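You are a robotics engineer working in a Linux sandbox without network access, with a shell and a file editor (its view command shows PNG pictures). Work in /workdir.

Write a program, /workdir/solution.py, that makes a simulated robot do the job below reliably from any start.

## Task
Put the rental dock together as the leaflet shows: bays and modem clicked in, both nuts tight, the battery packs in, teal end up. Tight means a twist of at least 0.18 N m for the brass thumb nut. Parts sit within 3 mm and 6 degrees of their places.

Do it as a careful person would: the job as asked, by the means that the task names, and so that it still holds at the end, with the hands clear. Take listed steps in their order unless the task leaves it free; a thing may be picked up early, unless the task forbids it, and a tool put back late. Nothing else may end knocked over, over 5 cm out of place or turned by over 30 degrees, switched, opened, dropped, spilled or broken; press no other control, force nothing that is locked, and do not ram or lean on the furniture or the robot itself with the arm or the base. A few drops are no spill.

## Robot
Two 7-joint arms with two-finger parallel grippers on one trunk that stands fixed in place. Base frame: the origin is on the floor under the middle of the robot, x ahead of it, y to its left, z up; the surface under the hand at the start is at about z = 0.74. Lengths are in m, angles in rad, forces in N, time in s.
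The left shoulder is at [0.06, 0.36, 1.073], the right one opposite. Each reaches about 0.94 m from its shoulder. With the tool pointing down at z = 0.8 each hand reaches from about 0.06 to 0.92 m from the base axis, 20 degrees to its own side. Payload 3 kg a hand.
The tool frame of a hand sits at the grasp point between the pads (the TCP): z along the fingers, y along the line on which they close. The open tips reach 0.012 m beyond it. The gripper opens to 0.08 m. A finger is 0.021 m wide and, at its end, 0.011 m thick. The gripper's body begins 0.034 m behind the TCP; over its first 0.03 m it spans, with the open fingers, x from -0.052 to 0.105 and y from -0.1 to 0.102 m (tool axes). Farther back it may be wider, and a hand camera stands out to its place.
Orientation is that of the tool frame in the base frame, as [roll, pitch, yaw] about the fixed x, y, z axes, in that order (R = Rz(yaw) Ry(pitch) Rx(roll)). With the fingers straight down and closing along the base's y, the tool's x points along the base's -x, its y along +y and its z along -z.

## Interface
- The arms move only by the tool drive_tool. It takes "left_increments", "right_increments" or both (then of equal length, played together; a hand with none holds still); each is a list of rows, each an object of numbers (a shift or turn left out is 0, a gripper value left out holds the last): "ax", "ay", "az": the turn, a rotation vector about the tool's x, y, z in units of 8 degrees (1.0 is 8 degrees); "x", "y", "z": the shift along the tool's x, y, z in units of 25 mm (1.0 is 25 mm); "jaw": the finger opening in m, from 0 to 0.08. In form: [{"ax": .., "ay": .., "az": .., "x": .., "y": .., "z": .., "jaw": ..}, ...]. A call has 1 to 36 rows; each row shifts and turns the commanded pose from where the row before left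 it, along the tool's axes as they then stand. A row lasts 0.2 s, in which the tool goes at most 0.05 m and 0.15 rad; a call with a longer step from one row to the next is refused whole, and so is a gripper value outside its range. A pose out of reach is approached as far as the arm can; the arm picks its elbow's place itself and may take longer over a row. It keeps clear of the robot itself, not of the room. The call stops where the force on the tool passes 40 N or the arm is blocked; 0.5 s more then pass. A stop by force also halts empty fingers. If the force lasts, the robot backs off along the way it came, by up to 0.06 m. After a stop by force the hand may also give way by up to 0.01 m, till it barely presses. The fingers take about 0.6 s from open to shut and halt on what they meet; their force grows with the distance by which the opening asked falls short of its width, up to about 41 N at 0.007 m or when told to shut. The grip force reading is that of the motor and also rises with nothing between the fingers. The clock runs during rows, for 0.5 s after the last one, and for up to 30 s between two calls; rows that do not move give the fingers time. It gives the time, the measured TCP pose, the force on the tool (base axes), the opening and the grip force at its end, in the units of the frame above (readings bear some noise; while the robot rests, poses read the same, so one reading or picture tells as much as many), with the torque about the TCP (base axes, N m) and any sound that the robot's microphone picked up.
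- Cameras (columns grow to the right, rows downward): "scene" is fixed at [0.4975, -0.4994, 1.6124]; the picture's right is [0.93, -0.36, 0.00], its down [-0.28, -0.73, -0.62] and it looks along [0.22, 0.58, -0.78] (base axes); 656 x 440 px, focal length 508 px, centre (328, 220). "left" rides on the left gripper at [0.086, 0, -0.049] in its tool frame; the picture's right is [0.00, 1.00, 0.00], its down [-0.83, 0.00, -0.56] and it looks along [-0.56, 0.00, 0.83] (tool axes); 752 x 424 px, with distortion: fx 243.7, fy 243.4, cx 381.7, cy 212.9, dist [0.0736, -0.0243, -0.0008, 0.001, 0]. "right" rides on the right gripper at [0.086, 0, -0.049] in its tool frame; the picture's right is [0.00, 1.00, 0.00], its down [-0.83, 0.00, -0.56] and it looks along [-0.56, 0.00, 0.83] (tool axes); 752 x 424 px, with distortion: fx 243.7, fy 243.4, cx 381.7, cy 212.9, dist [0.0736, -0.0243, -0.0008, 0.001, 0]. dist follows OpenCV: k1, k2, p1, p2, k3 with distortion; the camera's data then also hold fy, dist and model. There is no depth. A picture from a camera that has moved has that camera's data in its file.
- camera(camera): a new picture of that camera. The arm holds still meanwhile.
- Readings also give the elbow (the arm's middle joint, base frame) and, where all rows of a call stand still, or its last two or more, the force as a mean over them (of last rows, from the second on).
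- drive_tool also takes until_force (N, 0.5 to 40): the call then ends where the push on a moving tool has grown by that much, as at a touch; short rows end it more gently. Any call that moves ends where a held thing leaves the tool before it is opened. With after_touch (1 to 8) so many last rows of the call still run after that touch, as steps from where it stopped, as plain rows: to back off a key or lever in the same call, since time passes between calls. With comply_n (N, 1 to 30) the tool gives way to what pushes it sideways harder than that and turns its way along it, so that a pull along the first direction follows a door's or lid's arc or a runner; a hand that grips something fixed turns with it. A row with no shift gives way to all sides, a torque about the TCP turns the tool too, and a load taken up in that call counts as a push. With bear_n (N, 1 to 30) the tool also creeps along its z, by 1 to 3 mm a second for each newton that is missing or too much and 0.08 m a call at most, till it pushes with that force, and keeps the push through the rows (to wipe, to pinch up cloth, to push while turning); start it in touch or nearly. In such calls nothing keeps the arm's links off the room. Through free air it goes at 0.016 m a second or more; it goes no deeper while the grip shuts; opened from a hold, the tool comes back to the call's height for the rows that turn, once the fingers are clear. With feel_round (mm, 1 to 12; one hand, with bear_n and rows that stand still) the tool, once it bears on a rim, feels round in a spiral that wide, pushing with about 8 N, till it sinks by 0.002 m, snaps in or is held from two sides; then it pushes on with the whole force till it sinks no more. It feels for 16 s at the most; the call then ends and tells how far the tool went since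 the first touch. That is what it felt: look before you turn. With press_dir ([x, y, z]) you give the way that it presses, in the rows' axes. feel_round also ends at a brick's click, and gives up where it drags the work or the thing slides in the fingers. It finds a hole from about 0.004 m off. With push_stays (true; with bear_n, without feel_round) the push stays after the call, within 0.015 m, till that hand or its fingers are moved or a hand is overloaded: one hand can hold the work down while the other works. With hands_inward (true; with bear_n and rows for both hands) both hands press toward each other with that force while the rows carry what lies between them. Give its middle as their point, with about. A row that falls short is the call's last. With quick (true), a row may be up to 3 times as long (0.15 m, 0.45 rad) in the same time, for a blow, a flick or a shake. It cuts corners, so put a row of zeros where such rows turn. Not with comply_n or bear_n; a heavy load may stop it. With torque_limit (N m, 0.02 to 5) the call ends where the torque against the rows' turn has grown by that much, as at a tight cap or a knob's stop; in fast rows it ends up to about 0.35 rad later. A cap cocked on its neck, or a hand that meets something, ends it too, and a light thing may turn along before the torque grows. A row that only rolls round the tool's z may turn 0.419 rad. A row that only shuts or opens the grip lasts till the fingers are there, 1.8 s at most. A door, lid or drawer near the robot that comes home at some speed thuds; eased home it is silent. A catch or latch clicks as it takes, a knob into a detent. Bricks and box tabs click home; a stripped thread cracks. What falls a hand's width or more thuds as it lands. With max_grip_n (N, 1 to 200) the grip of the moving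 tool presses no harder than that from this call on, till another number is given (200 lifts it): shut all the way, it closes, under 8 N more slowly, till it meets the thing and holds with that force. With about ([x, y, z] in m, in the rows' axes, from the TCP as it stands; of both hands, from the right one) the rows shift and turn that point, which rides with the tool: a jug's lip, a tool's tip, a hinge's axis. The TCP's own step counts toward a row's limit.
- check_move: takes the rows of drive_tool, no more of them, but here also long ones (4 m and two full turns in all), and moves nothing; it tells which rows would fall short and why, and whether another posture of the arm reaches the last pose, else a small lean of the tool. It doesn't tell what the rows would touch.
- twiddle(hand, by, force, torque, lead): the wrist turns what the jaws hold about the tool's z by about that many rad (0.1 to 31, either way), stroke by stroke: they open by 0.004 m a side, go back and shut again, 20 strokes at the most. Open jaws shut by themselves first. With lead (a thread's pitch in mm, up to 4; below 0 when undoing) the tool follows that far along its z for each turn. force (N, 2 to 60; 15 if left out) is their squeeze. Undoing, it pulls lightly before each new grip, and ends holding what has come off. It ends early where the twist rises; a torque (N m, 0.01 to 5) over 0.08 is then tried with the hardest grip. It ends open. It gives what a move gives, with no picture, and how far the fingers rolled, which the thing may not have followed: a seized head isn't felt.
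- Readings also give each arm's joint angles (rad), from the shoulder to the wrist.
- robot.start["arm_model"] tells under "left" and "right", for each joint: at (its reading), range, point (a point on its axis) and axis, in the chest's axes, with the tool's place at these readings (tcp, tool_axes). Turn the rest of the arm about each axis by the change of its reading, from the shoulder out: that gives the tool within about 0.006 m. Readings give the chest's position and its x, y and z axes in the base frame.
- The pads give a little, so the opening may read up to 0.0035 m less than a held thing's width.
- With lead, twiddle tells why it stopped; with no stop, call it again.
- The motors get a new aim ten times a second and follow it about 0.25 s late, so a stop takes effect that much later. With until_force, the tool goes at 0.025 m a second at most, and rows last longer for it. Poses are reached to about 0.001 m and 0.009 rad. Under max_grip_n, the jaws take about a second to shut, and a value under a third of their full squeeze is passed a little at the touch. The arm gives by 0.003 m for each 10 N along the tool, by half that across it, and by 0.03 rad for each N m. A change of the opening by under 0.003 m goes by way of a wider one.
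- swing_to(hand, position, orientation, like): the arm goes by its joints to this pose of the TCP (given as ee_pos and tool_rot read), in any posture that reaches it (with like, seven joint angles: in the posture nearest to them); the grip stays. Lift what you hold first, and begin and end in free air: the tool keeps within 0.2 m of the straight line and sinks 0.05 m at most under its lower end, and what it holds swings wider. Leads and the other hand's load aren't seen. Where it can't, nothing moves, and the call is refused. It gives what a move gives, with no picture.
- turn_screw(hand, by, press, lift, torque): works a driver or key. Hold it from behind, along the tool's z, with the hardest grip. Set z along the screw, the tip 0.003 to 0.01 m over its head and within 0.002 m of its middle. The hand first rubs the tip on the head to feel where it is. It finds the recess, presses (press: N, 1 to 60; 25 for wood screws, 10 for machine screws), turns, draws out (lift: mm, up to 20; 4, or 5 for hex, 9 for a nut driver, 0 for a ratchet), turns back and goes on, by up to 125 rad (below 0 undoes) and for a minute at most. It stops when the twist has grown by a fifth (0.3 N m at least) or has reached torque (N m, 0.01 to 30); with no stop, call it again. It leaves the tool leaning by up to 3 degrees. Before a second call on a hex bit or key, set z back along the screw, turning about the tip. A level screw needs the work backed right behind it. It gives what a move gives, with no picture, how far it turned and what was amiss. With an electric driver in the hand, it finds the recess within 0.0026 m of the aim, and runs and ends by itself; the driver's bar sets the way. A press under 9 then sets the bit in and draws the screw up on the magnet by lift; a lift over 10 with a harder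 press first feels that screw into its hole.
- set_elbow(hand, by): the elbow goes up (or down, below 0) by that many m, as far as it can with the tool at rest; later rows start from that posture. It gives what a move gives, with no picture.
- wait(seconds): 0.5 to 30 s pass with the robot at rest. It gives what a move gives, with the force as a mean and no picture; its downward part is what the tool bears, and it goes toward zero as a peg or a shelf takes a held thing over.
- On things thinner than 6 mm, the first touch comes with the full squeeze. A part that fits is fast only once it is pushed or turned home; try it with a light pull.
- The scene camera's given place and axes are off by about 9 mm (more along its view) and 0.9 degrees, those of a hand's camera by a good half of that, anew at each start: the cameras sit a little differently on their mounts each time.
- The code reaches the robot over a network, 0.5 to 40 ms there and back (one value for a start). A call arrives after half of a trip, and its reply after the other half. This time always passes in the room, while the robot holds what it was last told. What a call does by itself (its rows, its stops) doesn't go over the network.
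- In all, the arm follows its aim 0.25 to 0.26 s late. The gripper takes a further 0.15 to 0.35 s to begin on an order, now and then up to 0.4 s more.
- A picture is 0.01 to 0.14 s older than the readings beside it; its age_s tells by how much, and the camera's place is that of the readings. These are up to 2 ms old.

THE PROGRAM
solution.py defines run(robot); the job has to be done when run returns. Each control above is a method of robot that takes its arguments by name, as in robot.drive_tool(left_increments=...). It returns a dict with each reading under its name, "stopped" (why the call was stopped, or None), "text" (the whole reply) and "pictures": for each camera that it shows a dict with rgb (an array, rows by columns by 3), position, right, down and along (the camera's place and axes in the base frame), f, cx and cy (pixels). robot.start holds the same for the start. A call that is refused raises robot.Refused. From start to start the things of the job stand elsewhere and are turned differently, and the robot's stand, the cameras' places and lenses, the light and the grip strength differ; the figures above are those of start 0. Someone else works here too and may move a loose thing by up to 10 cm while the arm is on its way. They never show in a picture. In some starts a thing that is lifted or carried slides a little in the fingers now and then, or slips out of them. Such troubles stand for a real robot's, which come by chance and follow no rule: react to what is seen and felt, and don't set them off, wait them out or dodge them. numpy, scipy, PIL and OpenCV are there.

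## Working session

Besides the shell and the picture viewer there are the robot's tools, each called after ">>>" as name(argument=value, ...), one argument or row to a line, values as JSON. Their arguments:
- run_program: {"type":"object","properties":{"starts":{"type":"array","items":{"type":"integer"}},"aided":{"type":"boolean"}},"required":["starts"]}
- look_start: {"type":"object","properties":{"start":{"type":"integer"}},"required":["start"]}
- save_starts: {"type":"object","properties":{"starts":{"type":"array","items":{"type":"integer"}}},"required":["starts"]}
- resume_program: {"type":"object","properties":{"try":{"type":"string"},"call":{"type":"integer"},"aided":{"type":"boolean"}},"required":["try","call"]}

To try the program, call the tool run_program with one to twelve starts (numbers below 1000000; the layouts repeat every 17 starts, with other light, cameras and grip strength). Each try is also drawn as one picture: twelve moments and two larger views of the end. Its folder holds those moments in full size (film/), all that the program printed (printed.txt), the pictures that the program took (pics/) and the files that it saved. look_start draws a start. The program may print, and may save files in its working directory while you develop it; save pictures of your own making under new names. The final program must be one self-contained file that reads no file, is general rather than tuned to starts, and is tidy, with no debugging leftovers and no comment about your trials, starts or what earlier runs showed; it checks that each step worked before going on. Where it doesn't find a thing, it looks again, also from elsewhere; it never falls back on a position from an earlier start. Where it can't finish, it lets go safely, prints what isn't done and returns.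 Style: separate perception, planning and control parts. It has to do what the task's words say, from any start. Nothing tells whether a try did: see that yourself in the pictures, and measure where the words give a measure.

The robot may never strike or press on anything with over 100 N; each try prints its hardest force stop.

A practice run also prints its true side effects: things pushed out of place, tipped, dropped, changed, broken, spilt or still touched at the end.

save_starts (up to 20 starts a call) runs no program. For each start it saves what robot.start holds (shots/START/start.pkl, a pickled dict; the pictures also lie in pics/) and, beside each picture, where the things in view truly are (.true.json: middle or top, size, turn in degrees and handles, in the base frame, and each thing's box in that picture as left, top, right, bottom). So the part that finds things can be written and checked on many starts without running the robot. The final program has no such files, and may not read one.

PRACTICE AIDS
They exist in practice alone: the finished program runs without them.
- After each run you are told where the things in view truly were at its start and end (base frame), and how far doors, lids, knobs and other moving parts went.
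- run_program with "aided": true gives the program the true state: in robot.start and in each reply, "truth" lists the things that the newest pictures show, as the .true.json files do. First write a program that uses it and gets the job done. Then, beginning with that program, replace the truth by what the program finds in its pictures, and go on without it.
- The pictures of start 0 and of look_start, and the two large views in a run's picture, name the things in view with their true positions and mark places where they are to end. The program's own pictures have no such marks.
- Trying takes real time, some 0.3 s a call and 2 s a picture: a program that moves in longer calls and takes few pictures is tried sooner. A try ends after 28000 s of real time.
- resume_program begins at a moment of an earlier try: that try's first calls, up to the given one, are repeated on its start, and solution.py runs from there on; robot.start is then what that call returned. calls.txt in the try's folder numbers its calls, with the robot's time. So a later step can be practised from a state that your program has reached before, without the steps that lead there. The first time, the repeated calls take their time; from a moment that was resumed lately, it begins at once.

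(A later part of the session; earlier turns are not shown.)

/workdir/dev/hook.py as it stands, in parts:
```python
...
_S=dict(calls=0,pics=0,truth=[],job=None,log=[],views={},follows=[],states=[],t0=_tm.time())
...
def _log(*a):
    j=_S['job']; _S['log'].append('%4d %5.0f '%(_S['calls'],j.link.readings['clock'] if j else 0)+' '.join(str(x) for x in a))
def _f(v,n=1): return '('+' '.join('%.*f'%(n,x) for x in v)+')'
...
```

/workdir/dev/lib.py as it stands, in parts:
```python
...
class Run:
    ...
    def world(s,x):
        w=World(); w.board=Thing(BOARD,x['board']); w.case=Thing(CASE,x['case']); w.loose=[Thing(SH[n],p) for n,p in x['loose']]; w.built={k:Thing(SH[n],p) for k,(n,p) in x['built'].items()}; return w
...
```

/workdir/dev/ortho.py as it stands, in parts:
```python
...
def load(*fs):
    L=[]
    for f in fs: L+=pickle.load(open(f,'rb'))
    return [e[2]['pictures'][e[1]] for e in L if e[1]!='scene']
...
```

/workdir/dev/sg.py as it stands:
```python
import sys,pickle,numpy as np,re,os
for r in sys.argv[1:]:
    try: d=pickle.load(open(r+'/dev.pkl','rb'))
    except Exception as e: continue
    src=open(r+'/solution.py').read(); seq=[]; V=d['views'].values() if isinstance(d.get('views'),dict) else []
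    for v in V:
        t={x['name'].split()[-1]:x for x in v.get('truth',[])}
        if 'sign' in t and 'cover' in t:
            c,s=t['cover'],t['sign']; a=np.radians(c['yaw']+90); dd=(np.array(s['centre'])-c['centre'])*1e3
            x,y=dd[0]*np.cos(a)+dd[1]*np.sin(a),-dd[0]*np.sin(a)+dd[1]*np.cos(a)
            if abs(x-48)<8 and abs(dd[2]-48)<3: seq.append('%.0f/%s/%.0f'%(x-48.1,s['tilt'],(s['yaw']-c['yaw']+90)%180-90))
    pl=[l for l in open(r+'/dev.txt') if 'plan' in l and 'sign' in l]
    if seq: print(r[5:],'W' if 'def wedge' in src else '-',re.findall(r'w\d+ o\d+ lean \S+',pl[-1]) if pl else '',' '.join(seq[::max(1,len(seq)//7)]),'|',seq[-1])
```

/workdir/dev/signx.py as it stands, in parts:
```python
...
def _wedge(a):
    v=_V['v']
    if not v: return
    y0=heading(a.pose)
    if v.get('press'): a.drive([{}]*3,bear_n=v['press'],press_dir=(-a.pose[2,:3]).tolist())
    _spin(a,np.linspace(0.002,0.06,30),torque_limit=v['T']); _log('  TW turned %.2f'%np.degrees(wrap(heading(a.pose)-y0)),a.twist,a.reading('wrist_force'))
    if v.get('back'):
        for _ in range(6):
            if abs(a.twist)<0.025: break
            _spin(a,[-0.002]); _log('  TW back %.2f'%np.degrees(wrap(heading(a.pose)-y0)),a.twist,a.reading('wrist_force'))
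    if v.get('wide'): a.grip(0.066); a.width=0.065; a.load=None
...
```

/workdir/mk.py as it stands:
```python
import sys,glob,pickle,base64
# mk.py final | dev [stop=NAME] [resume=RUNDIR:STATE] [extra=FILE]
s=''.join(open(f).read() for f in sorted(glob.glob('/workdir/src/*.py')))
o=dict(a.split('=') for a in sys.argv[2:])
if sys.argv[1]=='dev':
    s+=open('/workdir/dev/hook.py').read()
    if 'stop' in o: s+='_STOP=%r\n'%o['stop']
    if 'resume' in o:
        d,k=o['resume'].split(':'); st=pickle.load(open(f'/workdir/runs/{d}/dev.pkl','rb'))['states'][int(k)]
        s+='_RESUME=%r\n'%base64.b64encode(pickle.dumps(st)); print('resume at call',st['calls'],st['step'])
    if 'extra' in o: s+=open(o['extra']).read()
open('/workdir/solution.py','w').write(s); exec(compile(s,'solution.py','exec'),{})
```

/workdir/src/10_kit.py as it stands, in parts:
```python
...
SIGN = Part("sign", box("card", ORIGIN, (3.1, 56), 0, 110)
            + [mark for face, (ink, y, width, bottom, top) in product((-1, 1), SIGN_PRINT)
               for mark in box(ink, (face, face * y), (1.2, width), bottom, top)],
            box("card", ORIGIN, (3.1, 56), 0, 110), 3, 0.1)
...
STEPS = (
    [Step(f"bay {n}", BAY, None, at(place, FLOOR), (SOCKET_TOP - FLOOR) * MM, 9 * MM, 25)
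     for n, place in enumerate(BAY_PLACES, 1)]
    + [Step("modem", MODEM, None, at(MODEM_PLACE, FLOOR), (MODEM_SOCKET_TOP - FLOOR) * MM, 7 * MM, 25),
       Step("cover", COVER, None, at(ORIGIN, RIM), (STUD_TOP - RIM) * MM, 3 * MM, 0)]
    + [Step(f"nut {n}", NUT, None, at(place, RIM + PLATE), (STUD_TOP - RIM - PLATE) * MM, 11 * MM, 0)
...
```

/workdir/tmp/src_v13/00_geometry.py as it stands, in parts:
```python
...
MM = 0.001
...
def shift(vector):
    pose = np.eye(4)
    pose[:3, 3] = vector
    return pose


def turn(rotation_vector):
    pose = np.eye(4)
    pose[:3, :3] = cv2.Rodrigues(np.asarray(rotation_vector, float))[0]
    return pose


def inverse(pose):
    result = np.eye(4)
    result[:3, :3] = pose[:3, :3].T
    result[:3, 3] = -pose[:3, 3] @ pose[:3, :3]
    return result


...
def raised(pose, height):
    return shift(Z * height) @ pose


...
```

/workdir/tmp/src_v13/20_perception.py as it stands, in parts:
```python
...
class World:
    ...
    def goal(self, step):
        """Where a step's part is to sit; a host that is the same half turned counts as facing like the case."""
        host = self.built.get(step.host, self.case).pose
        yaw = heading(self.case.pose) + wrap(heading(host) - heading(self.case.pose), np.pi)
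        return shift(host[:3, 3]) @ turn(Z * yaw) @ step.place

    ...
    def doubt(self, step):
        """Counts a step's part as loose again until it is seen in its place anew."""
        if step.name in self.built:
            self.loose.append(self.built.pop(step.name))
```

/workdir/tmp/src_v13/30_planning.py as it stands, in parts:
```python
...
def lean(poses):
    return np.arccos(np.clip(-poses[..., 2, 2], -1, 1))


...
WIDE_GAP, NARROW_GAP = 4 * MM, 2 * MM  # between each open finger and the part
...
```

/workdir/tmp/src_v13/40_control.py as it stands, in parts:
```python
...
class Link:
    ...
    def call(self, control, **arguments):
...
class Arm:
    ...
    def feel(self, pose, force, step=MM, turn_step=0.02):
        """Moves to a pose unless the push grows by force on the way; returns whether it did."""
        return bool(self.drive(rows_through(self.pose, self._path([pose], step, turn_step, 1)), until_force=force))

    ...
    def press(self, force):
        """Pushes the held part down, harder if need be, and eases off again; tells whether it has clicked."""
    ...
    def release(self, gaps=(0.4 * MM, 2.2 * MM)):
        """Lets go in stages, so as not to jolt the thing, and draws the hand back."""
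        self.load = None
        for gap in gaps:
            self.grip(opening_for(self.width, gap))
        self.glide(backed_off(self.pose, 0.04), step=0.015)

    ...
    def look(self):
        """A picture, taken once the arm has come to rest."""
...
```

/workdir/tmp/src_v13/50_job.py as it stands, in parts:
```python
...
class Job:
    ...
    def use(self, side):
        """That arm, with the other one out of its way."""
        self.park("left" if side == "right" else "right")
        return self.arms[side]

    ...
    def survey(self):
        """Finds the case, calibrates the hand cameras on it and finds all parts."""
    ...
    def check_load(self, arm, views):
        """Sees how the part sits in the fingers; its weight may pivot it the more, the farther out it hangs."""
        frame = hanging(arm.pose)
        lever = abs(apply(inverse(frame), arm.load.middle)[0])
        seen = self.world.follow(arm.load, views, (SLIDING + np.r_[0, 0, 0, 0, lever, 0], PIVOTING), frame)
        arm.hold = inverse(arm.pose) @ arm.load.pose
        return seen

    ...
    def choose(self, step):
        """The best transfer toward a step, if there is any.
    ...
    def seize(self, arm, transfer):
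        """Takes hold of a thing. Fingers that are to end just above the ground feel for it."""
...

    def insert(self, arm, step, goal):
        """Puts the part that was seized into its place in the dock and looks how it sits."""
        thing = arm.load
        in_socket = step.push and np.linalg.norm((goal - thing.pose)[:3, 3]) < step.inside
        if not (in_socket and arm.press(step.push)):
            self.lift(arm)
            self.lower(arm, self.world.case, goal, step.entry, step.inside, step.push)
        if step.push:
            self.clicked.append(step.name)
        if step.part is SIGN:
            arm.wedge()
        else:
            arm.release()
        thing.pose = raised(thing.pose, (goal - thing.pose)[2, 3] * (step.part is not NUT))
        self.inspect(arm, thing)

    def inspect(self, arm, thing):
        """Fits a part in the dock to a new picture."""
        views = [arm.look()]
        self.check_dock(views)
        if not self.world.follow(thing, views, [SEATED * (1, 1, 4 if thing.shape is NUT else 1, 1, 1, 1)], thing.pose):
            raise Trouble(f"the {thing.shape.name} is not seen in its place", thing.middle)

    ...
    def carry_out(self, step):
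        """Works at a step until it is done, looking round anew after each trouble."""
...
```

View /workdir/tmp/leaf.png

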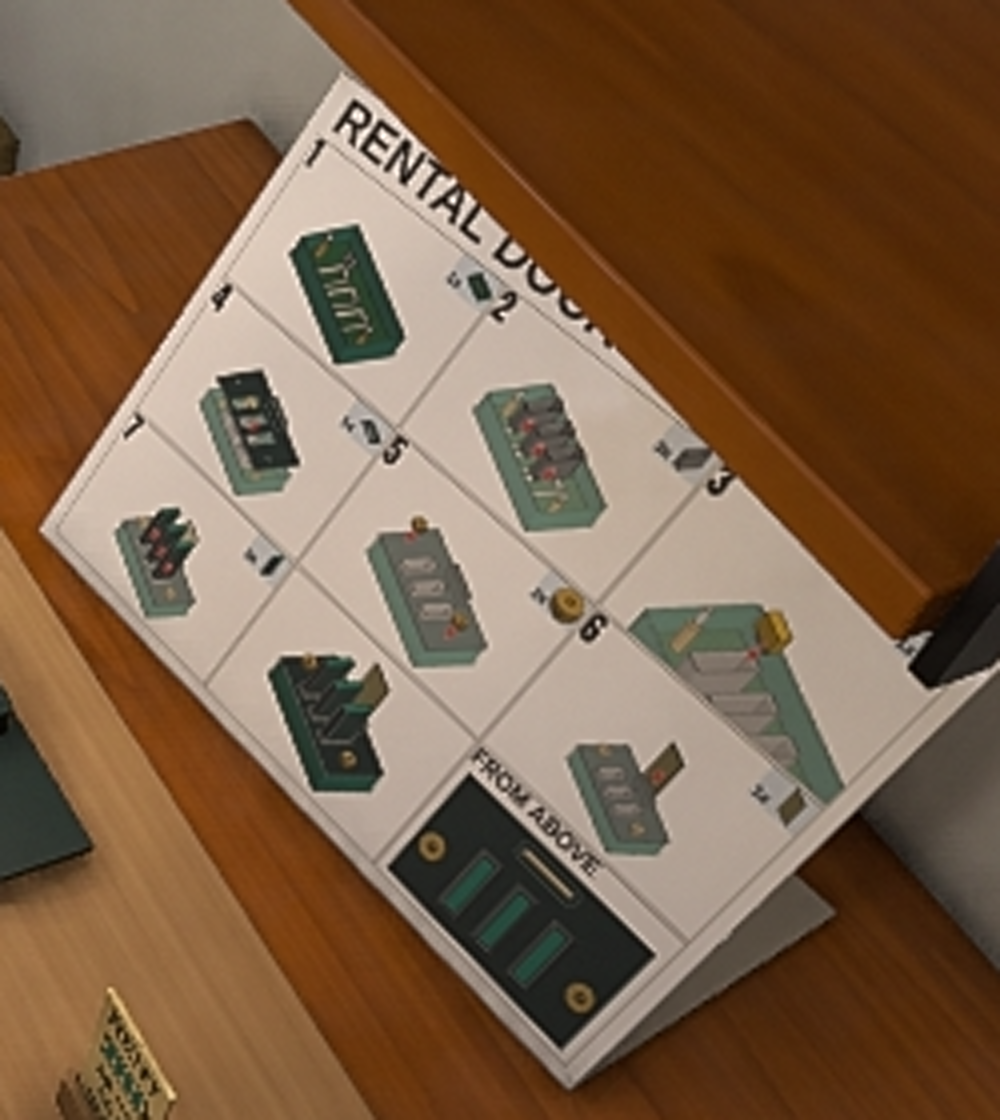

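```bash
cd /workdir && python dev/sg.py runs/034* runs/035* runs/036* runs/039* | cut -c1-150; grep -n -A22 "== sign" runs/039_start94/dev.txt | cut -c1-170 | head -90
```

```text
034_start17 W ['w56 o64 lean 0.0/0.0'] 3/4/0 3/4/0 1/1/0 1/1/0 -4/4/0 -4/4/0 -0/0/0 3/4/0 | 3/4/0
035_start17 W ['w56 o64 lean 0.0/0.0'] -3/4/0 -1/1/0 -1/1/0 3/3/0 1/1/1 -0/0/0 -1/1/0 2/2/0 | 3/3/0
036_start77 W ['w56 o64 lean 0.0/0.0'] 1/1/0 1/1/0 1/1/0 1/1/0 1/1/0 1/1/0 1/1/0 1/1/0 | 1/1/0
036_start78 W ['w56 o64 lean 0.0/0.0'] -0/0/1 -0/0/1 -0/0/1 -0/0/1 -0/0/1 -0/0/1 -0/0/1 -0/0/1 | -0/0/1
036_start79 W ['w56 o64 lean 0.0/0.0'] 2/2/1 -1/1/1 -1/1/1 -1/1/1 -1/1/1 -1/1/1 -1/1/1 -1/1/1 -1/1/1 | -1/1/1
036_start80 W ['w56 o64 lean 0.0/0.1'] 2/2/1 2/2/1 2/2/1 2/2/1 4/4/0 4/4/0 4/4/0 4/4/0 -0/0/1 | -0/0/1
036_start81 W ['w56 o64 lean 0.0/0.0'] -1/1/1 -1/1/1 -1/1/1 -1/1/1 -1/1/1 -1/1/1 -1/1/1 -1/1/1 | -1/1/1
036_start82 W ['w56 o64 lean 0.0/0.0'] 3/3/0 1/1/1 2/1/1 2/1/1 2/1/1 2/2/1 2/2/1 2/2/0 2/2/0 | 2/2/0
036_start83 W ['w56 o64 lean 0.0/0.0'] -0/0/1 -0/0/1 -0/0/1 -0/0/1 -1/0/1 -1/0/1 -1/0/1 -1/0/1 | -1/0/1
036_start84 W ['w56 o64 lean 0.0/0.0'] -0/0/1 -0/0/1 -0/0/1 -0/0/1 -0/0/1 -0/0/1 -0/0/1 -0/0/1 | -0/0/1
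036_start85 W ['w56 o64 lean 0.0/0.0'] 1/1/1 1/1/1 1/1/1 1/1/1 1/1/1 1/1/1 1/1/1 1/1/1 | 1/1/1
036_start86 W ['w56 o64 lean 0.0/0.0'] 1/1/1 1/1/1 1/1/1 1/1/1 1/2/1 1/2/1 1/2/1 1/2/1 | 1/2/1
039_start92 W ['w56 o64 lean 0.0/0.0'] -1/1/1 -1/1/1 -1/1/1 -1/1/1 -1/1/1 -1/1/1 -1/1/1 -1/1/1 | -1/1/1
039_start94 W ['w56 o64 lean 0.0/0.0'] -2/2/0 -2/2/0 -2/3/0 -2/3/0 -2/3/0 -2/3/0 -2/3/0 -2/3/0 -0/0/1 | -0/0/1
039_start95 W ['w56 o64 lean 0.0/0.0'] -1/1/1 -1/1/1 -1/1/1 -1/1/1 -1/1/1 -1/1/1 -1/1/1 -1/1/1 | -1/1/1
039_start96 W ['w56 o64 lean 0.0/0.0'] -0/1/1 -0/1/1 -0/1/1 -0/1/1 -0/1/1 -0/1/1 -0/1/1 -0/1/1 | -0/1/1
151: 498   886 == sign state 14 real 1283
152- 499   886 plan right sign direct from (0.814 -0.300 0.803) t0 w56 o64 lean 0.0/0.0 yaw 3.1/3.1 cost 0.00 3s
153- 503   895    follow#71 sign  ok 0.91/94 d (0.2 0.2 -0.0) (-0.0 0.0 -0.0) err(-0.6 0.3 0.4) y-0 tilt0.0/0
154- 507   900    follow#72 sign  ok 0.94/191 d (-0.2 -0.1 0.0) (-0.0 0.0 -0.1) err(-0.7 0.1 0.4) y-0 tilt0.0/0
155- 509   901    drive r until=4 (0.8149 -0.3005 0.8561) F (0.0 -0.8 -0.2) T0.03 w 0.0632 
156- 511   906    took 0.0554 22.4
157- 515   911    follow#73 sign held ok 0.89/111 d (0.0 -0.1 -0.5) (-0.0 0.0 -0.0) err(-0.9 0.5 0.1) y-0 tilt0.2/0
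158- 518   915    follow#74 sign held ok 0.94/201 d (-0.2 -0.0 0.1) (-0.0 0.1 -0.0) err(-1.1 0.6 -0.2) y-0 tilt0.3/1
159- 518   915    follow#75 case  ok 0.88/682 d (-0.1 0.3 0.0) (-0.0 0.0 -0.1) err(-1.7 0.2 0.2) y-0 tilt0.0/0
160- 522   918    follow#76 sign held ok 0.94/203 d (0.0 0.1 -0.2) (-0.0 0.0 -0.0) err(-1.2 0.5 0.3) y0 tilt0.2/0
161- 522   918    follow#77 case  ok 0.91/668 d (-0.0 -0.2 0.0) (-0.0 0.0 -0.0) err(-1.7 0.0 0.2) y-0 tilt0.0/0
162- 527   922    drive r until=4 (0.6969 -0.0399 0.9078) F (0.4 0.8 -0.2) T0.00 w 0.0554 row 27: touch
163- 528   928    drive r torqu=0.22 (0.6968 -0.0396 0.9079) F (-0.5 0.3 -0.6) T-0.08 w 0.0554 row 13: the torque grew by the amount asked
164- 532   935    follow#78 case  ok 0.90/677 d (0.2 0.1 -0.0) (0.0 -0.0 0.0) err(-1.5 0.1 0.2) y-0 tilt0.0/0
165- 532   935    follow#79 sign held ok 0.99/181 d (-1.9 -0.6 -0.1) (-0.0 -1.8 -0.9) err(-0.9 -0.2 -0.3) y0 tilt1.9/2
166- 532   935    inspect (-2.3 -0.3 -0.1) tilt 1.9
167: 532   935 == sign state 15 real 1344
168- 532   935 == pack 1 state 16 real 1344
169- 533   935 plan right pack direct from (0.624 -0.220 0.808) t0 w62 o70 lean 0.1/0.1 yaw 1.6/1.6 cost 0.00 2s
170- 538   943    follow#80 pack  ok 0.91/188 d (0.0 -0.4 -0.0) (0.0 -0.0 0.2) err(-0.8 -0.4 0.4) y0 tilt0.0/0
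171- 544   949    follow#81 pack  ok 0.91/383 d (0.1 -0.2 -0.0) (-0.0 0.0 -0.1) err(-0.7 -0.7 0.4) y0 tilt0.0/0
172- 546   950    drive r until=4 (0.6236 -0.2197 0.8658) F (0.6 0.2 0.4) T0.03 w 0.069 
173- 548   956    took 0.0618 23.1
174- 551   959    follow#82 pack held ok 0.91/230 d (-0.7 0.3 -1.0) (0.1 -0.0 0.0) err(-1.0 -0.1 -0.4) y-0 tilt0.1/0
175- 555   964    follow#83 pack held ok 0.94/234 d (0.3 0.1 -5.8) (0.1 -0.0 0.0) err(-0.3 -0.1 -1.2) y-0 tilt0.2/0
176- 555   964    follow#84 case  ok 0.88/852 d (0.3 -0.2 -0.0) (-0.0 0.0 -0.1) err(-1.2 -0.1 0.2) y-0 tilt0.0/0
177- 561   969    follow#85 pack held ok 0.97/234 d (-0.3 0.2 -0.2) (0.1 -0.0 0.0) err(-0.4 0.1 -0.6) y0 tilt0.2/0
178- 561   969    follow#86 case  ok 0.88/856 d (-0.2 0.1 -0.0) (0.0 -0.0 0.0) err(-1.4 -0.1 0.2) y-0 tilt0.0/0
179- 566   972    drive r until=4 (0.6345 0.0052 0.9019) F (-0.5 0.8 -1.3) T0.01 w 0.0614 
180- 567   980    drive r until=4 (0.6342 0.0053 0.8919) F (0.2 -0.9 0.4) T0.02 w 0.0614 row 13: touch
181- 572   988    follow#87 case  ok 0.86/790 d (0.1 -0.1 -0.0) (-0.0 0.0 -0.0) err(-1.4 -0.2 0.2) y-0 tilt0.0/0
182- 572   988    follow#88 pack held ok 0.89/187 d (0.0 -0.2 -0.9) (0.2 -0.1 0.1) err(-0.6 -0.3 -0.0) y-0 tilt0.3/0
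183- 572   988    inspect (-0.9 0.0 -0.9) tilt 0.3
184- 572   988 == pack 1 state 17 real 1416
185- 572   988 == pack 2 state 18 real 1416
186- 573   988 plan right pack direct from (0.624 -0.275 0.808) t0 w15 o23 lean 0.0/0.0 yaw 3.1/3.1 cost 0.10 1s
187- 577   995    follow#89 pack  ok 0.77/81 d (0.7 0.0 -0.0) (-0.0 0.0 -0.0) err(-0.1 -0.0 0.4) y0 tilt0.0/0
188- 581  1001    follow#90 pack  ok 0.72/198 d (0.5 0.1 0.0) (-0.0 0.0 -0.2) err(0.5 0.1 0.4) y-0 tilt0.0/0
189- 583  1002    drive r until=4 (0.6247 -0.2742 0.8653) F (0.1 -0.6 1.0) T0.01 w 0.0224 
--
224: 660  1112 == sign state 22 real 1576
225- 661  1112 plan right sign direct from (0.694 -0.040 0.855) t3 w56 o64 lean 0.0/0.0 yaw 3.1/3.1 cost 0.00 2s
226- 665  1119    follow#112 sign  ok 0.99/179 d (-0.2 -0.1 -0.2) (-0.2 -0.2 -0.0) err(-1.4 -0.2 -0.5) y-0 tilt2.8/3
227- 669  1124    follow#113 sign  ok 0.99/362 d (-0.0 -0.0 0.3) (0.0 0.2 0.2) err(-1.4 -0.2 -0.2) y0 tilt2.6/3
228- 672  1125    drive r until=4 (0.6905 -0.0409 0.9074) F (0.1 -0.6 -1.0) T0.01 w 0.0639 
229- 674  1131    took 0.0553 23.2
230- 677  1134    follow#114 sign held ok 0.94/203 d (-0.1 -0.1 0.3) (0.0 -0.1 0.0) err(-0.6 -0.3 -0.1) y-0 tilt2.7/3
231- 680  1136    follow#115 sign held ok 0.93/203 d (0.2 0.7 0.1) (0.0 -0.1 -0.0) err(-0.6 -0.2 0.3) y-0 tilt0.1/0
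232- 680  1136    follow#116 case  ok 0.88/640 d (-0.2 0.1 0.0) (-0.0 0.0 -0.0) err(-1.7 0.3 0.2) y-0 tilt0.0/0
233- 685  1140    follow#117 sign held ok 0.95/204 d (0.1 -0.1 -0.5) (0.0 -0.0 -0.0) err(-1.3 -0.1 -0.4) y0 tilt0.1/0
234- 685  1140    follow#118 case  ok 0.90/595 d (0.3 -0.2 -0.0) (-0.0 0.0 -0.0) err(-1.4 0.1 0.2) y-0 tilt0.0/0
235- 690  1144    drive r until=4 (0.6956 -0.0398 0.9070) F (-0.6 1.1 1.0) T0.00 w 0.0553 row 27: touch
236- 691  1150    drive r torqu=0.22 (0.6959 -0.0398 0.9070) F (0.2 -0.7 0.2) T-0.20 w 0.0553 row 13: the torque grew by the amount asked
237- 695  1157    follow#119 case  ok 0.85/811 d (-0.1 0.0 0.0) (0.0 -0.0 0.0) err(-1.4 0.1 0.2) y-0 tilt0.0/0
238- 695  1157    follow#120 sign held ok 0.99/174 d (-0.0 0.2 -0.1) (-0.1 0.1 -0.1) err(-0.6 -0.1 -0.3) y0 tilt0.2/0
239- 695  1157    inspect (-0.1 0.8 -0.1) tilt 0.2
240: 695  1157 == sign state 23 real 1636
241- 697  1163 end real 1640
```

```bash
cd /workdir && for r in runs/037_* runs/040_*; do python - "$r" <<'E'
import sys,glob,json,numpy as np
r=sys.argv[1]
fs=sorted(glob.glob(r+'/pics/*.json'),key=lambda f:int(f.split('/')[-1].split('_')[0]))
out=[]
for f in fs[-9:]:
    d=json.load(open(f)); out.append('%s%s z%.2f'%(f.split('/')[-1].split('_')[0],f.split('_')[-1][0],d['position'][2]))
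print(r[5:],' '.join(out))
E
done | cut -c1-170
```

```text
037_start87 750r z0.98 754r z0.92 762r z0.93 765r z0.99 770r z0.97 782r z0.96 788r z1.01 792r z1.02 796r z1.00
037_start88 805r z0.98 809r z0.93 816r z0.94 821r z0.98 827r z0.97 838r z0.95 843r z1.01 848r z1.02 853r z1.00
037_start89 749r z1.01 753r z1.02 758r z1.00 764r z1.05 770r z0.99 777r z1.00 780r z1.00 784r z0.98 794r z1.00
037_start90 840r z1.00 844r z0.93 851r z0.94 855r z0.99 862r z0.98 873r z0.96 878r z1.01 883r z1.02 887r z1.00
037_start91 645r z0.98 651r z0.92 661r z0.94 666r z0.98 672r z0.97 683r z0.96 688r z1.01 692r z1.02 696r z1.00
037_start92 746r z0.99 752r z0.94 759r z0.94 765r z0.99 768r z0.98 779r z0.96 784r z1.01 788r z1.02 792r z1.00
037_start93 810r z1.01 815r z1.02 819r z1.00 825r z1.05 831r z0.99 842r z1.00 846r z1.00 852r z0.98 861r z1.00
037_start94 824r z1.01 828r z1.02 833r z1.00 840r z1.04 843r z0.98 850r z0.99 854r z1.00 857r z0.98 867r z0.99
037_start95 1835r z0.99 1840r z0.93 1849r z0.94 1854r z0.99 1858r z0.98 1869r z0.97 1875r z1.01 1879r z1.02 1883r z1.00
037_start96 702r z0.99 705r z0.93 715r z0.95 719r z0.99 725r z0.98 737r z0.97 742r z1.01 747r z1.02 751r z1.00
037_start97 742r z0.98 748r z0.92 757r z0.94 760r z0.98 765r z0.97 776r z0.96 781r z1.01 787r z1.02 791r z1.00
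037_start98 703r z0.99 709r z0.93 717r z0.94 721r z0.99 725r z0.98 737r z0.96 744r z1.01 749r z1.02 753r z1.00
040_start100 694r z1.00 698r z0.93 708r z0.94 711r z0.99 714r z0.98 725r z0.96 731r z1.01 735r z1.02 739r z1.00
040_start101 715r z0.99 719r z0.93 726r z0.94 731r z0.99 736r z0.98 747r z0.97 754r z1.01 759r z1.02 763r z1.00
040_start102 790r z0.99 796r z0.93 804r z0.95 809r z0.99 812r z0.98 823r z0.97 828r z1.01 832r z1.02 838r z1.00
040_start103 673r z0.99 678r z0.92 685r z0.94 688r z0.98 692r z0.97 701r z0.96 707r z1.01 711r z1.02 715r z1.00
040_start104 915r z1.01 919r z1.02 924r z1.00 930r z1.04 934r z0.98 945r z0.99 949r z1.01 953r z0.99 963r z1.00
040_start105 752r z0.99 756r z0.94 763r z0.94 767r z0.99 773r z0.98 785r z0.96 791r z1.01 795r z1.02 799r z1.00
040_start106 828r z1.01 832r z1.02 837r z1.00 843r z1.05 847r z0.99 854r z1.00 858r z1.00 864r z0.99 875r z1.00
040_start107 808r z0.99 811r z0.94 822r z0.94 826r z0.99 832r z0.98 845r z0.97 850r z1.01 854r z1.02 858r z1.00
040_start108 670r z0.99 675r z0.93 684r z0.94 687r z0.99 691r z0.98 703r z0.96 708r z1.01 713r z1.02 717r z1.00
040_start109 710r z1.01 714r z1.02 719r z1.00 724r z1.05 730r z0.99 740r z1.00 743r z1.00 749r z0.98 759r z0.99
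040_start110 751r z1.01 756r z1.02 760r z1.00 765r z1.04 770r z0.98 777r z0.99 780r z1.00 783r z0.98 793r z0.99
040_start99 789r z0.99 793r z0.93 800r z0.94 804r z0.99 807r z0.98 819r z0.97 824r z1.01 828r z1.02 832r z1.00
```

```bash
cd /workdir && python - <<'E'
p='src/50_job.py'; s=open(p).read()
a='''        in_socket = step.push and np.linalg.norm((goal - thing.pose)[:3, 3]) < step.inside
        if not (in_socket and arm.press(step.push)):
'''
assert a in s
s=s.replace(a,'''        inside = np.linalg.norm((goal - thing.pose)[:3, 3]) < step.inside
        if inside and step.part is SIGN:
            self.straighten(arm, goal)
        elif not (inside and step.push and arm.press(step.push)):
''')
a='''    def insert(self, arm, step, goal):
'''
s=s.replace(a,'''    def straighten(self, arm, goal):
        """Sets the held part upright in its place without taking it out."""
        self.check_load(arm, [arm.look()])
        for height in (MM, -2 * MM):
            arm.feel(raised(goal, height) @ inverse(arm.hold), 4, 0.5 * MM)

'''+a)
open(p,'w').write(s)
E
cat > dev/lean.py <<'E'

_SIGN=[s for s in STEPS if s.name=='sign'][0]
def _tr(j,tag):
    j.use('right').look()
    t={x['name'].split()[-1]:x for x in _S['truth']}; c,s=t['cover'],t['sign']
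    _log('TRUE',tag,_f((np.array(s['centre'])-c['centre'])*1e3),'tilt',s['tilt'],'yaw',s['yaw']-c['yaw'])
def _work(j):
    j.survey(); step=_SIGN
    for k in range(7):
        j.carry_out(step); _tr(j,'after')
        for _ in range(2): j.link.call('wait',seconds=30)
        _tr(j,'later')
        if k==6: break
        j.world.doubt(step); thing=j.world.loose[-1]
        t=j.choose(step); arm=j.arms[t.side]; j.seize(arm,t); sg=(-1)**k
        mid=shift(Z*0.01); ln=t.goal@mid@turn(Y*0.06*sg)@inverse(mid)
        arm.feel(ln@inverse(arm.hold),6); arm.release(gaps=[WIDE_GAP]); thing.pose=ln; j.inspect(arm,thing); _tr(j,'leaned')
Job.work=_work
E
python mk.py dev resume=039_start94:22 extra=dev/lean.py; grep -n "== pack 3" runs/039_start96/dev.txt runs/039_start92/dev.txt
```

```text
resume at call 660 sign
runs/039_start96/dev.txt:205: 616  1018 == pack 3 state 20 real 1464
runs/039_start96/dev.txt:221: 656  1072 == pack 3 state 21 real 1536
runs/039_start92/dev.txt:209: 641  1064 == pack 3 state 20 real 1570
runs/039_start92/dev.txt:225: 680  1118 == pack 3 state 21 real 1645
```

>>> resume_program(
  try="039_start94",
  call=660,
  aided=true,
)

```text
start 94: the program ran to its end; ended at 1840 s after 485 calls; force stops 0; side effects: none; picture: runs/041_start94/film.png
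truly, at the start (base frame, m): dock cover middle [0.82, -0.04, 0.771], turned -90.0 degrees; rent sign middle [0.815, -0.3, 0.803], turned -90.0 degrees; slim battery pack middle [0.625, -0.22, 0.808], turned -90.0 degrees; slim battery pack middle [0.625, -0.275, 0.808], turned -90.0 degrees; slim battery pack middle [0.625, -0.33, 0.808], turned -90.0 degrees; charging bay middle [0.527, 0.191, 0.773], turned 5.0 degrees; charging bay middle [0.542, -0.052, 0.773], turned 150.0 degrees; charging bay middle [0.859, 0.206, 0.773], turned 88.0 degrees; modem plug middle [0.576, 0.303, 0.763], turned 96.0 degrees; brass thumb nut middle [0.692, 0.266, 0.756], turned -166.0 degrees; brass thumb nut middle [0.755, 0.15, 0.756], turned 8.0 degrees; rental dock case middle [0.65, -0.04, 0.783], turned -90.0 degrees; rental dock board middle [0.735, -0.04, 0.758], turned -90.0 degrees
truly, at the end (base frame, m): dock cover middle [0.655, -0.04, 0.82], turned -88.0 degrees; rent sign middle [0.566, 0.198, 0.749], turned -88.0 degrees; slim battery pack middle [0.624, -0.22, 0.808], turned -91.0 degrees; slim battery pack middle [0.625, -0.276, 0.808], turned -90.0 degrees; slim battery pack middle [0.625, -0.33, 0.808], turned -90.0 degrees; charging bay middle [0.641, -0.041, 0.785], turned 93.0 degrees; charging bay middle [0.64, 0.004, 0.785], turned -88.0 degrees; charging bay middle [0.639, -0.086, 0.791], turned -88.0 degrees; modem plug middle [0.577, 0.306, 0.763], turned 97.0 degrees; brass thumb nut middle [0.692, 0.266, 0.756], turned -166.0 degrees; brass thumb nut middle [0.638, 0.054, 0.811], turned 147.0 degrees
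sign: the sign has moved
sign: the dock is not where it was
sign: something has changed round the sign
sign: the sign slipped out of the fingers
sign: the right hand touched something where it should be free
sign: the hand does not get down to the sign
sign: the hand does not get down to the sign
sign: the dock is not where it was
sign: the sign slipped out of the fingers
Stopped: the sign could not be fitted
Not done: sign
```

```bash
cd /workdir && python - <<'E'
s=open('dev/lean.py').read()
s=s.replace("    j.survey(); step=_SIGN\n","    j.survey(); step=_SIGN; j.carry_out([s for s in STEPS if s.name=='cover'][0]); j.done.append('cover')\n")
s=s.replace("range(7)","range(6)").replace("k==6","k==5")+"_MOST=2\n"
open('dev/lean.py','w').write(s)
E
python mk.py dev extra=dev/lean.py; cat dev/lean.py
```

```text
_SIGN=[s for s in STEPS if s.name=='sign'][0]
def _tr(j,tag):
    j.use('right').look()
    t={x['name'].split()[-1]:x for x in _S['truth']}; c,s=t['cover'],t['sign']
    _log('TRUE',tag,_f((np.array(s['centre'])-c['centre'])*1e3),'tilt',s['tilt'],'yaw',s['yaw']-c['yaw'])
def _work(j):
    j.survey(); step=_SIGN; j.carry_out([s for s in STEPS if s.name=='cover'][0]); j.done.append('cover')
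    for k in range(6):
        j.carry_out(step); _tr(j,'after')
        for _ in range(2): j.link.call('wait',seconds=30)
        _tr(j,'later')
        if k==5: break
        j.world.doubt(step); thing=j.world.loose[-1]
        t=j.choose(step); arm=j.arms[t.side]; j.seize(arm,t); sg=(-1)**k
        mid=shift(Z*0.01); ln=t.goal@mid@turn(Y*0.06*sg)@inverse(mid)
        arm.feel(ln@inverse(arm.hold),6); arm.release(gaps=[WIDE_GAP]); thing.pose=ln; j.inspect(arm,thing); _tr(j,'leaned')
Job.work=_work
_MOST=2
```

>>> run_program(
  starts=[92,96,109,110],
  aided=true,
)

```text
start 92: the program ran to its end; ended at 1012 s after 502 calls; force stops 0; side effects: none; picture: runs/042_start92/film.png
truly, at the start (base frame, m): dock cover middle [0.82, 0.06, 0.771], turned -90.0 degrees; rent sign middle [0.815, -0.2, 0.803], turned -90.0 degrees; slim battery pack middle [0.625, -0.12, 0.808], turned -90.0 degrees; slim battery pack middle [0.625, -0.175, 0.808], turned -90.0 degrees; slim battery pack middle [0.625, -0.23, 0.808], turned -90.0 degrees; charging bay middle [0.86, 0.297, 0.773], turned 143.0 degrees; charging bay middle [0.615, 0.252, 0.773], turned 5.0 degrees; charging bay middle [0.773, 0.364, 0.773], turned -145.0 degrees; modem plug middle [0.838, 0.219, 0.763], turned -98.0 degrees; brass thumb nut middle [0.652, 0.419, 0.756], turned 107.0 degrees; brass thumb nut middle [0.744, 0.289, 0.756], turned 6.0 degrees; rental dock case middle [0.65, 0.06, 0.783], turned -90.0 degrees
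truly, at the end (base frame, m): dock cover middle [0.65, 0.059, 0.807], turned -89.0 degrees; rent sign middle [0.699, 0.06, 0.855], turned -89.0 degrees; slim battery pack middle [0.625, -0.12, 0.808], turned -90.0 degrees; slim battery pack middle [0.625, -0.175, 0.808], turned -90.0 degrees; slim battery pack middle [0.625, -0.23, 0.808], turned -90.0 degrees; charging bay middle [0.86, 0.297, 0.773], turned 143.0 degrees; charging bay middle [0.615, 0.252, 0.773], turned 5.0 degrees; charging bay middle [0.773, 0.364, 0.773], turned -145.0 degrees; modem plug middle [0.838, 0.219, 0.763], turned -98.0 degrees; brass thumb nut middle [0.652, 0.419, 0.756], turned 107.0 degrees; brass thumb nut middle [0.744, 0.289, 0.756], turned 6.0 degrees
sign: the hand does not get down to the sign
Not done: bay 1, bay 2, bay 3, modem, nut 1, nut 2, sign, pack 1, pack 2, pack 3

start 96: the program ran to its end; ended at 870 s after 404 calls; force stops 0; side effects: none; picture: runs/042_start96/film.png
truly, at the start (base frame, m): dock cover middle [0.833, 0.007, 0.771], turned 81.0 degrees; rent sign middle [0.815, -0.3, 0.803], turned -90.0 degrees; slim battery pack middle [0.625, -0.22, 0.808], turned -90.0 degrees; slim battery pack middle [0.625, -0.275, 0.808], turned -90.0 degrees; slim battery pack middle [0.625, -0.33, 0.808], turned -90.0 degrees; charging bay middle [0.806, 0.227, 0.773], turned -170.0 degrees; charging bay middle [0.737, 0.278, 0.773], turned -65.0 degrees; charging bay middle [0.664, 0.202, 0.773], turned 106.0 degrees; modem plug middle [0.542, 0.226, 0.763], turned -100.0 degrees; brass thumb nut middle [0.53, 0.168, 0.756], turned 170.0 degrees; brass thumb nut middle [0.684, 0.351, 0.751], turned 15.0 degrees; rental dock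 case middle [0.65, -0.04, 0.783], turned -90.0 degrees; rental dock board middle [0.735, -0.04, 0.758], turned -90.0 degrees
truly, at the end (base frame, m): dock cover middle [0.651, -0.039, 0.807], turned -90.0 degrees; rent sign middle [0.701, -0.039, 0.855], turned -90.0 degrees; slim battery pack middle [0.625, -0.22, 0.808], turned -90.0 degrees; slim battery pack middle [0.625, -0.275, 0.808], turned -90.0 degrees; slim battery pack middle [0.625, -0.33, 0.808], turned -90.0 degrees; charging bay middle [0.806, 0.227, 0.773], turned -170.0 degrees; charging bay middle [0.737, 0.278, 0.773], turned -65.0 degrees; charging bay middle [0.664, 0.202, 0.773], turned 106.0 degrees; modem plug middle [0.542, 0.226, 0.763], turned -100.0 degrees; brass thumb nut middle [0.53, 0.168, 0.756], turned 170.0 degrees; brass thumb nut middle [0.684, 0.351, 0.751], turned 15.0 degrees
Not done: bay 1, bay 2, bay 3, modem, nut 1, nut 2, sign, pack 1, pack 2, pack 3

start 109: the program ran to its end; ended at 902 s after 440 calls; force stops 0; side effects: none; picture: runs/042_start109/film.png
truly, at the start (base frame, m): dock cover middle [0.82, 0.06, 0.771], turned -90.0 degrees; rent sign middle [0.815, -0.2, 0.803], turned -90.0 degrees; slim battery pack middle [0.625, -0.12, 0.808], turned -90.0 degrees; slim battery pack middle [0.625, -0.175, 0.808], turned -90.0 degrees; slim battery pack middle [0.625, -0.23, 0.808], turned -90.0 degrees; charging bay middle [0.86, 0.297, 0.773], turned 143.0 degrees; charging bay middle [0.615, 0.252, 0.773], turned 5.0 degrees; charging bay middle [0.773, 0.364, 0.773], turned -145.0 degrees; modem plug middle [0.838, 0.219, 0.763], turned -98.0 degrees; brass thumb nut middle [0.652, 0.419, 0.756], turned 107.0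 degrees; brass thumb nut middle [0.744, 0.289, 0.756], turned 6.0 degrees; rental dock case middle [0.65, 0.06, 0.783], turned -90.0 degrees; rental dock board middle [0.735, 0.06, 0.758], turned -90.0 degrees
truly, at the end (base frame, m): dock cover middle [0.651, 0.059, 0.807], turned -90.0 degrees; rent sign middle [0.702, 0.059, 0.855], turned -90.0 degrees; slim battery pack middle [0.625, -0.12, 0.808], turned -90.0 degrees; slim battery pack middle [0.625, -0.175, 0.808], turned -90.0 degrees; slim battery pack middle [0.625, -0.23, 0.808], turned -90.0 degrees; charging bay middle [0.86, 0.297, 0.773], turned 143.0 degrees; charging bay middle [0.615, 0.252, 0.773], turned 5.0 degrees; charging bay middle [0.773, 0.364, 0.773], turned -145.0 degrees; modem plug middle [0.838, 0.219, 0.763], turned -98.0 degrees; brass thumb nut middle [0.652, 0.419, 0.756], turned 107.0 degrees; brass thumb nut middle [0.744, 0.289, 0.756], turned 6.0 degrees
Not done: bay 1, bay 2, bay 3, modem, nut 1, nut 2, sign, pack 1, pack 2, pack 3

start 110: the program ran to its end; ended at 1013 s after 503 calls; force stops 0; side effects: none; picture: runs/042_start110/film.png
truly, at the start (base frame, m): dock cover middle [0.846, -0.153, 0.771], turned -104.0 degrees; rent sign middle [0.815, -0.4, 0.803], turned -90.0 degrees; slim battery pack middle [0.625, -0.32, 0.808], turned -90.0 degrees; slim battery pack middle [0.625, -0.375, 0.808], turned -90.0 degrees; slim battery pack middle [0.625, -0.43, 0.808], turned -90.0 degrees; charging bay middle [0.658, 0.229, 0.773], turned -157.0 degrees; charging bay middle [0.558, 0.087, 0.773], turned 100.0 degrees; charging bay middle [0.623, 0.155, 0.773], turned -93.0 degrees; modem plug middle [0.532, -0.066, 0.763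], turned 157.0 degrees; brass thumb nut middle [0.583, 0.208, 0.756], turned 131.0 degrees; brass thumb nut middle [0.55, 0.146, 0.756], turned 157.0 degrees; rental dock case middle [0.65, -0.14, 0.783], turned -90.0 degrees; rental dock board middle [0.735, -0.14, 0.758], turned -90.0 degrees
truly, at the end (base frame, m): dock cover middle [0.65, -0.139, 0.807], turned -89.0 degrees; rent sign middle [0.697, -0.138, 0.855], turned -88.0 degrees; slim battery pack middle [0.625, -0.32, 0.808], turned -90.0 degrees; slim battery pack middle [0.625, -0.375, 0.808], turned -90.0 degrees; slim battery pack middle [0.625, -0.43, 0.808], turned -90.0 degrees; charging bay middle [0.658, 0.229, 0.773], turned -157.0 degrees; charging bay middle [0.558, 0.087, 0.773], turned 100.0 degrees; charging bay middle [0.623, 0.155, 0.773], turned -93.0 degrees; modem plug middle [0.532, -0.066, 0.763], turned 157.0 degrees; brass thumb nut middle [0.583, 0.208, 0.756], turned 131.0 degrees; brass thumb nut middle [0.55, 0.146, 0.756], turned 157.0 degrees
sign: the sign is not seen in its place
Not done: bay 1, bay 2, bay 3, modem, nut 1, nut 2, sign, pack 1, pack 2, pack 3
```

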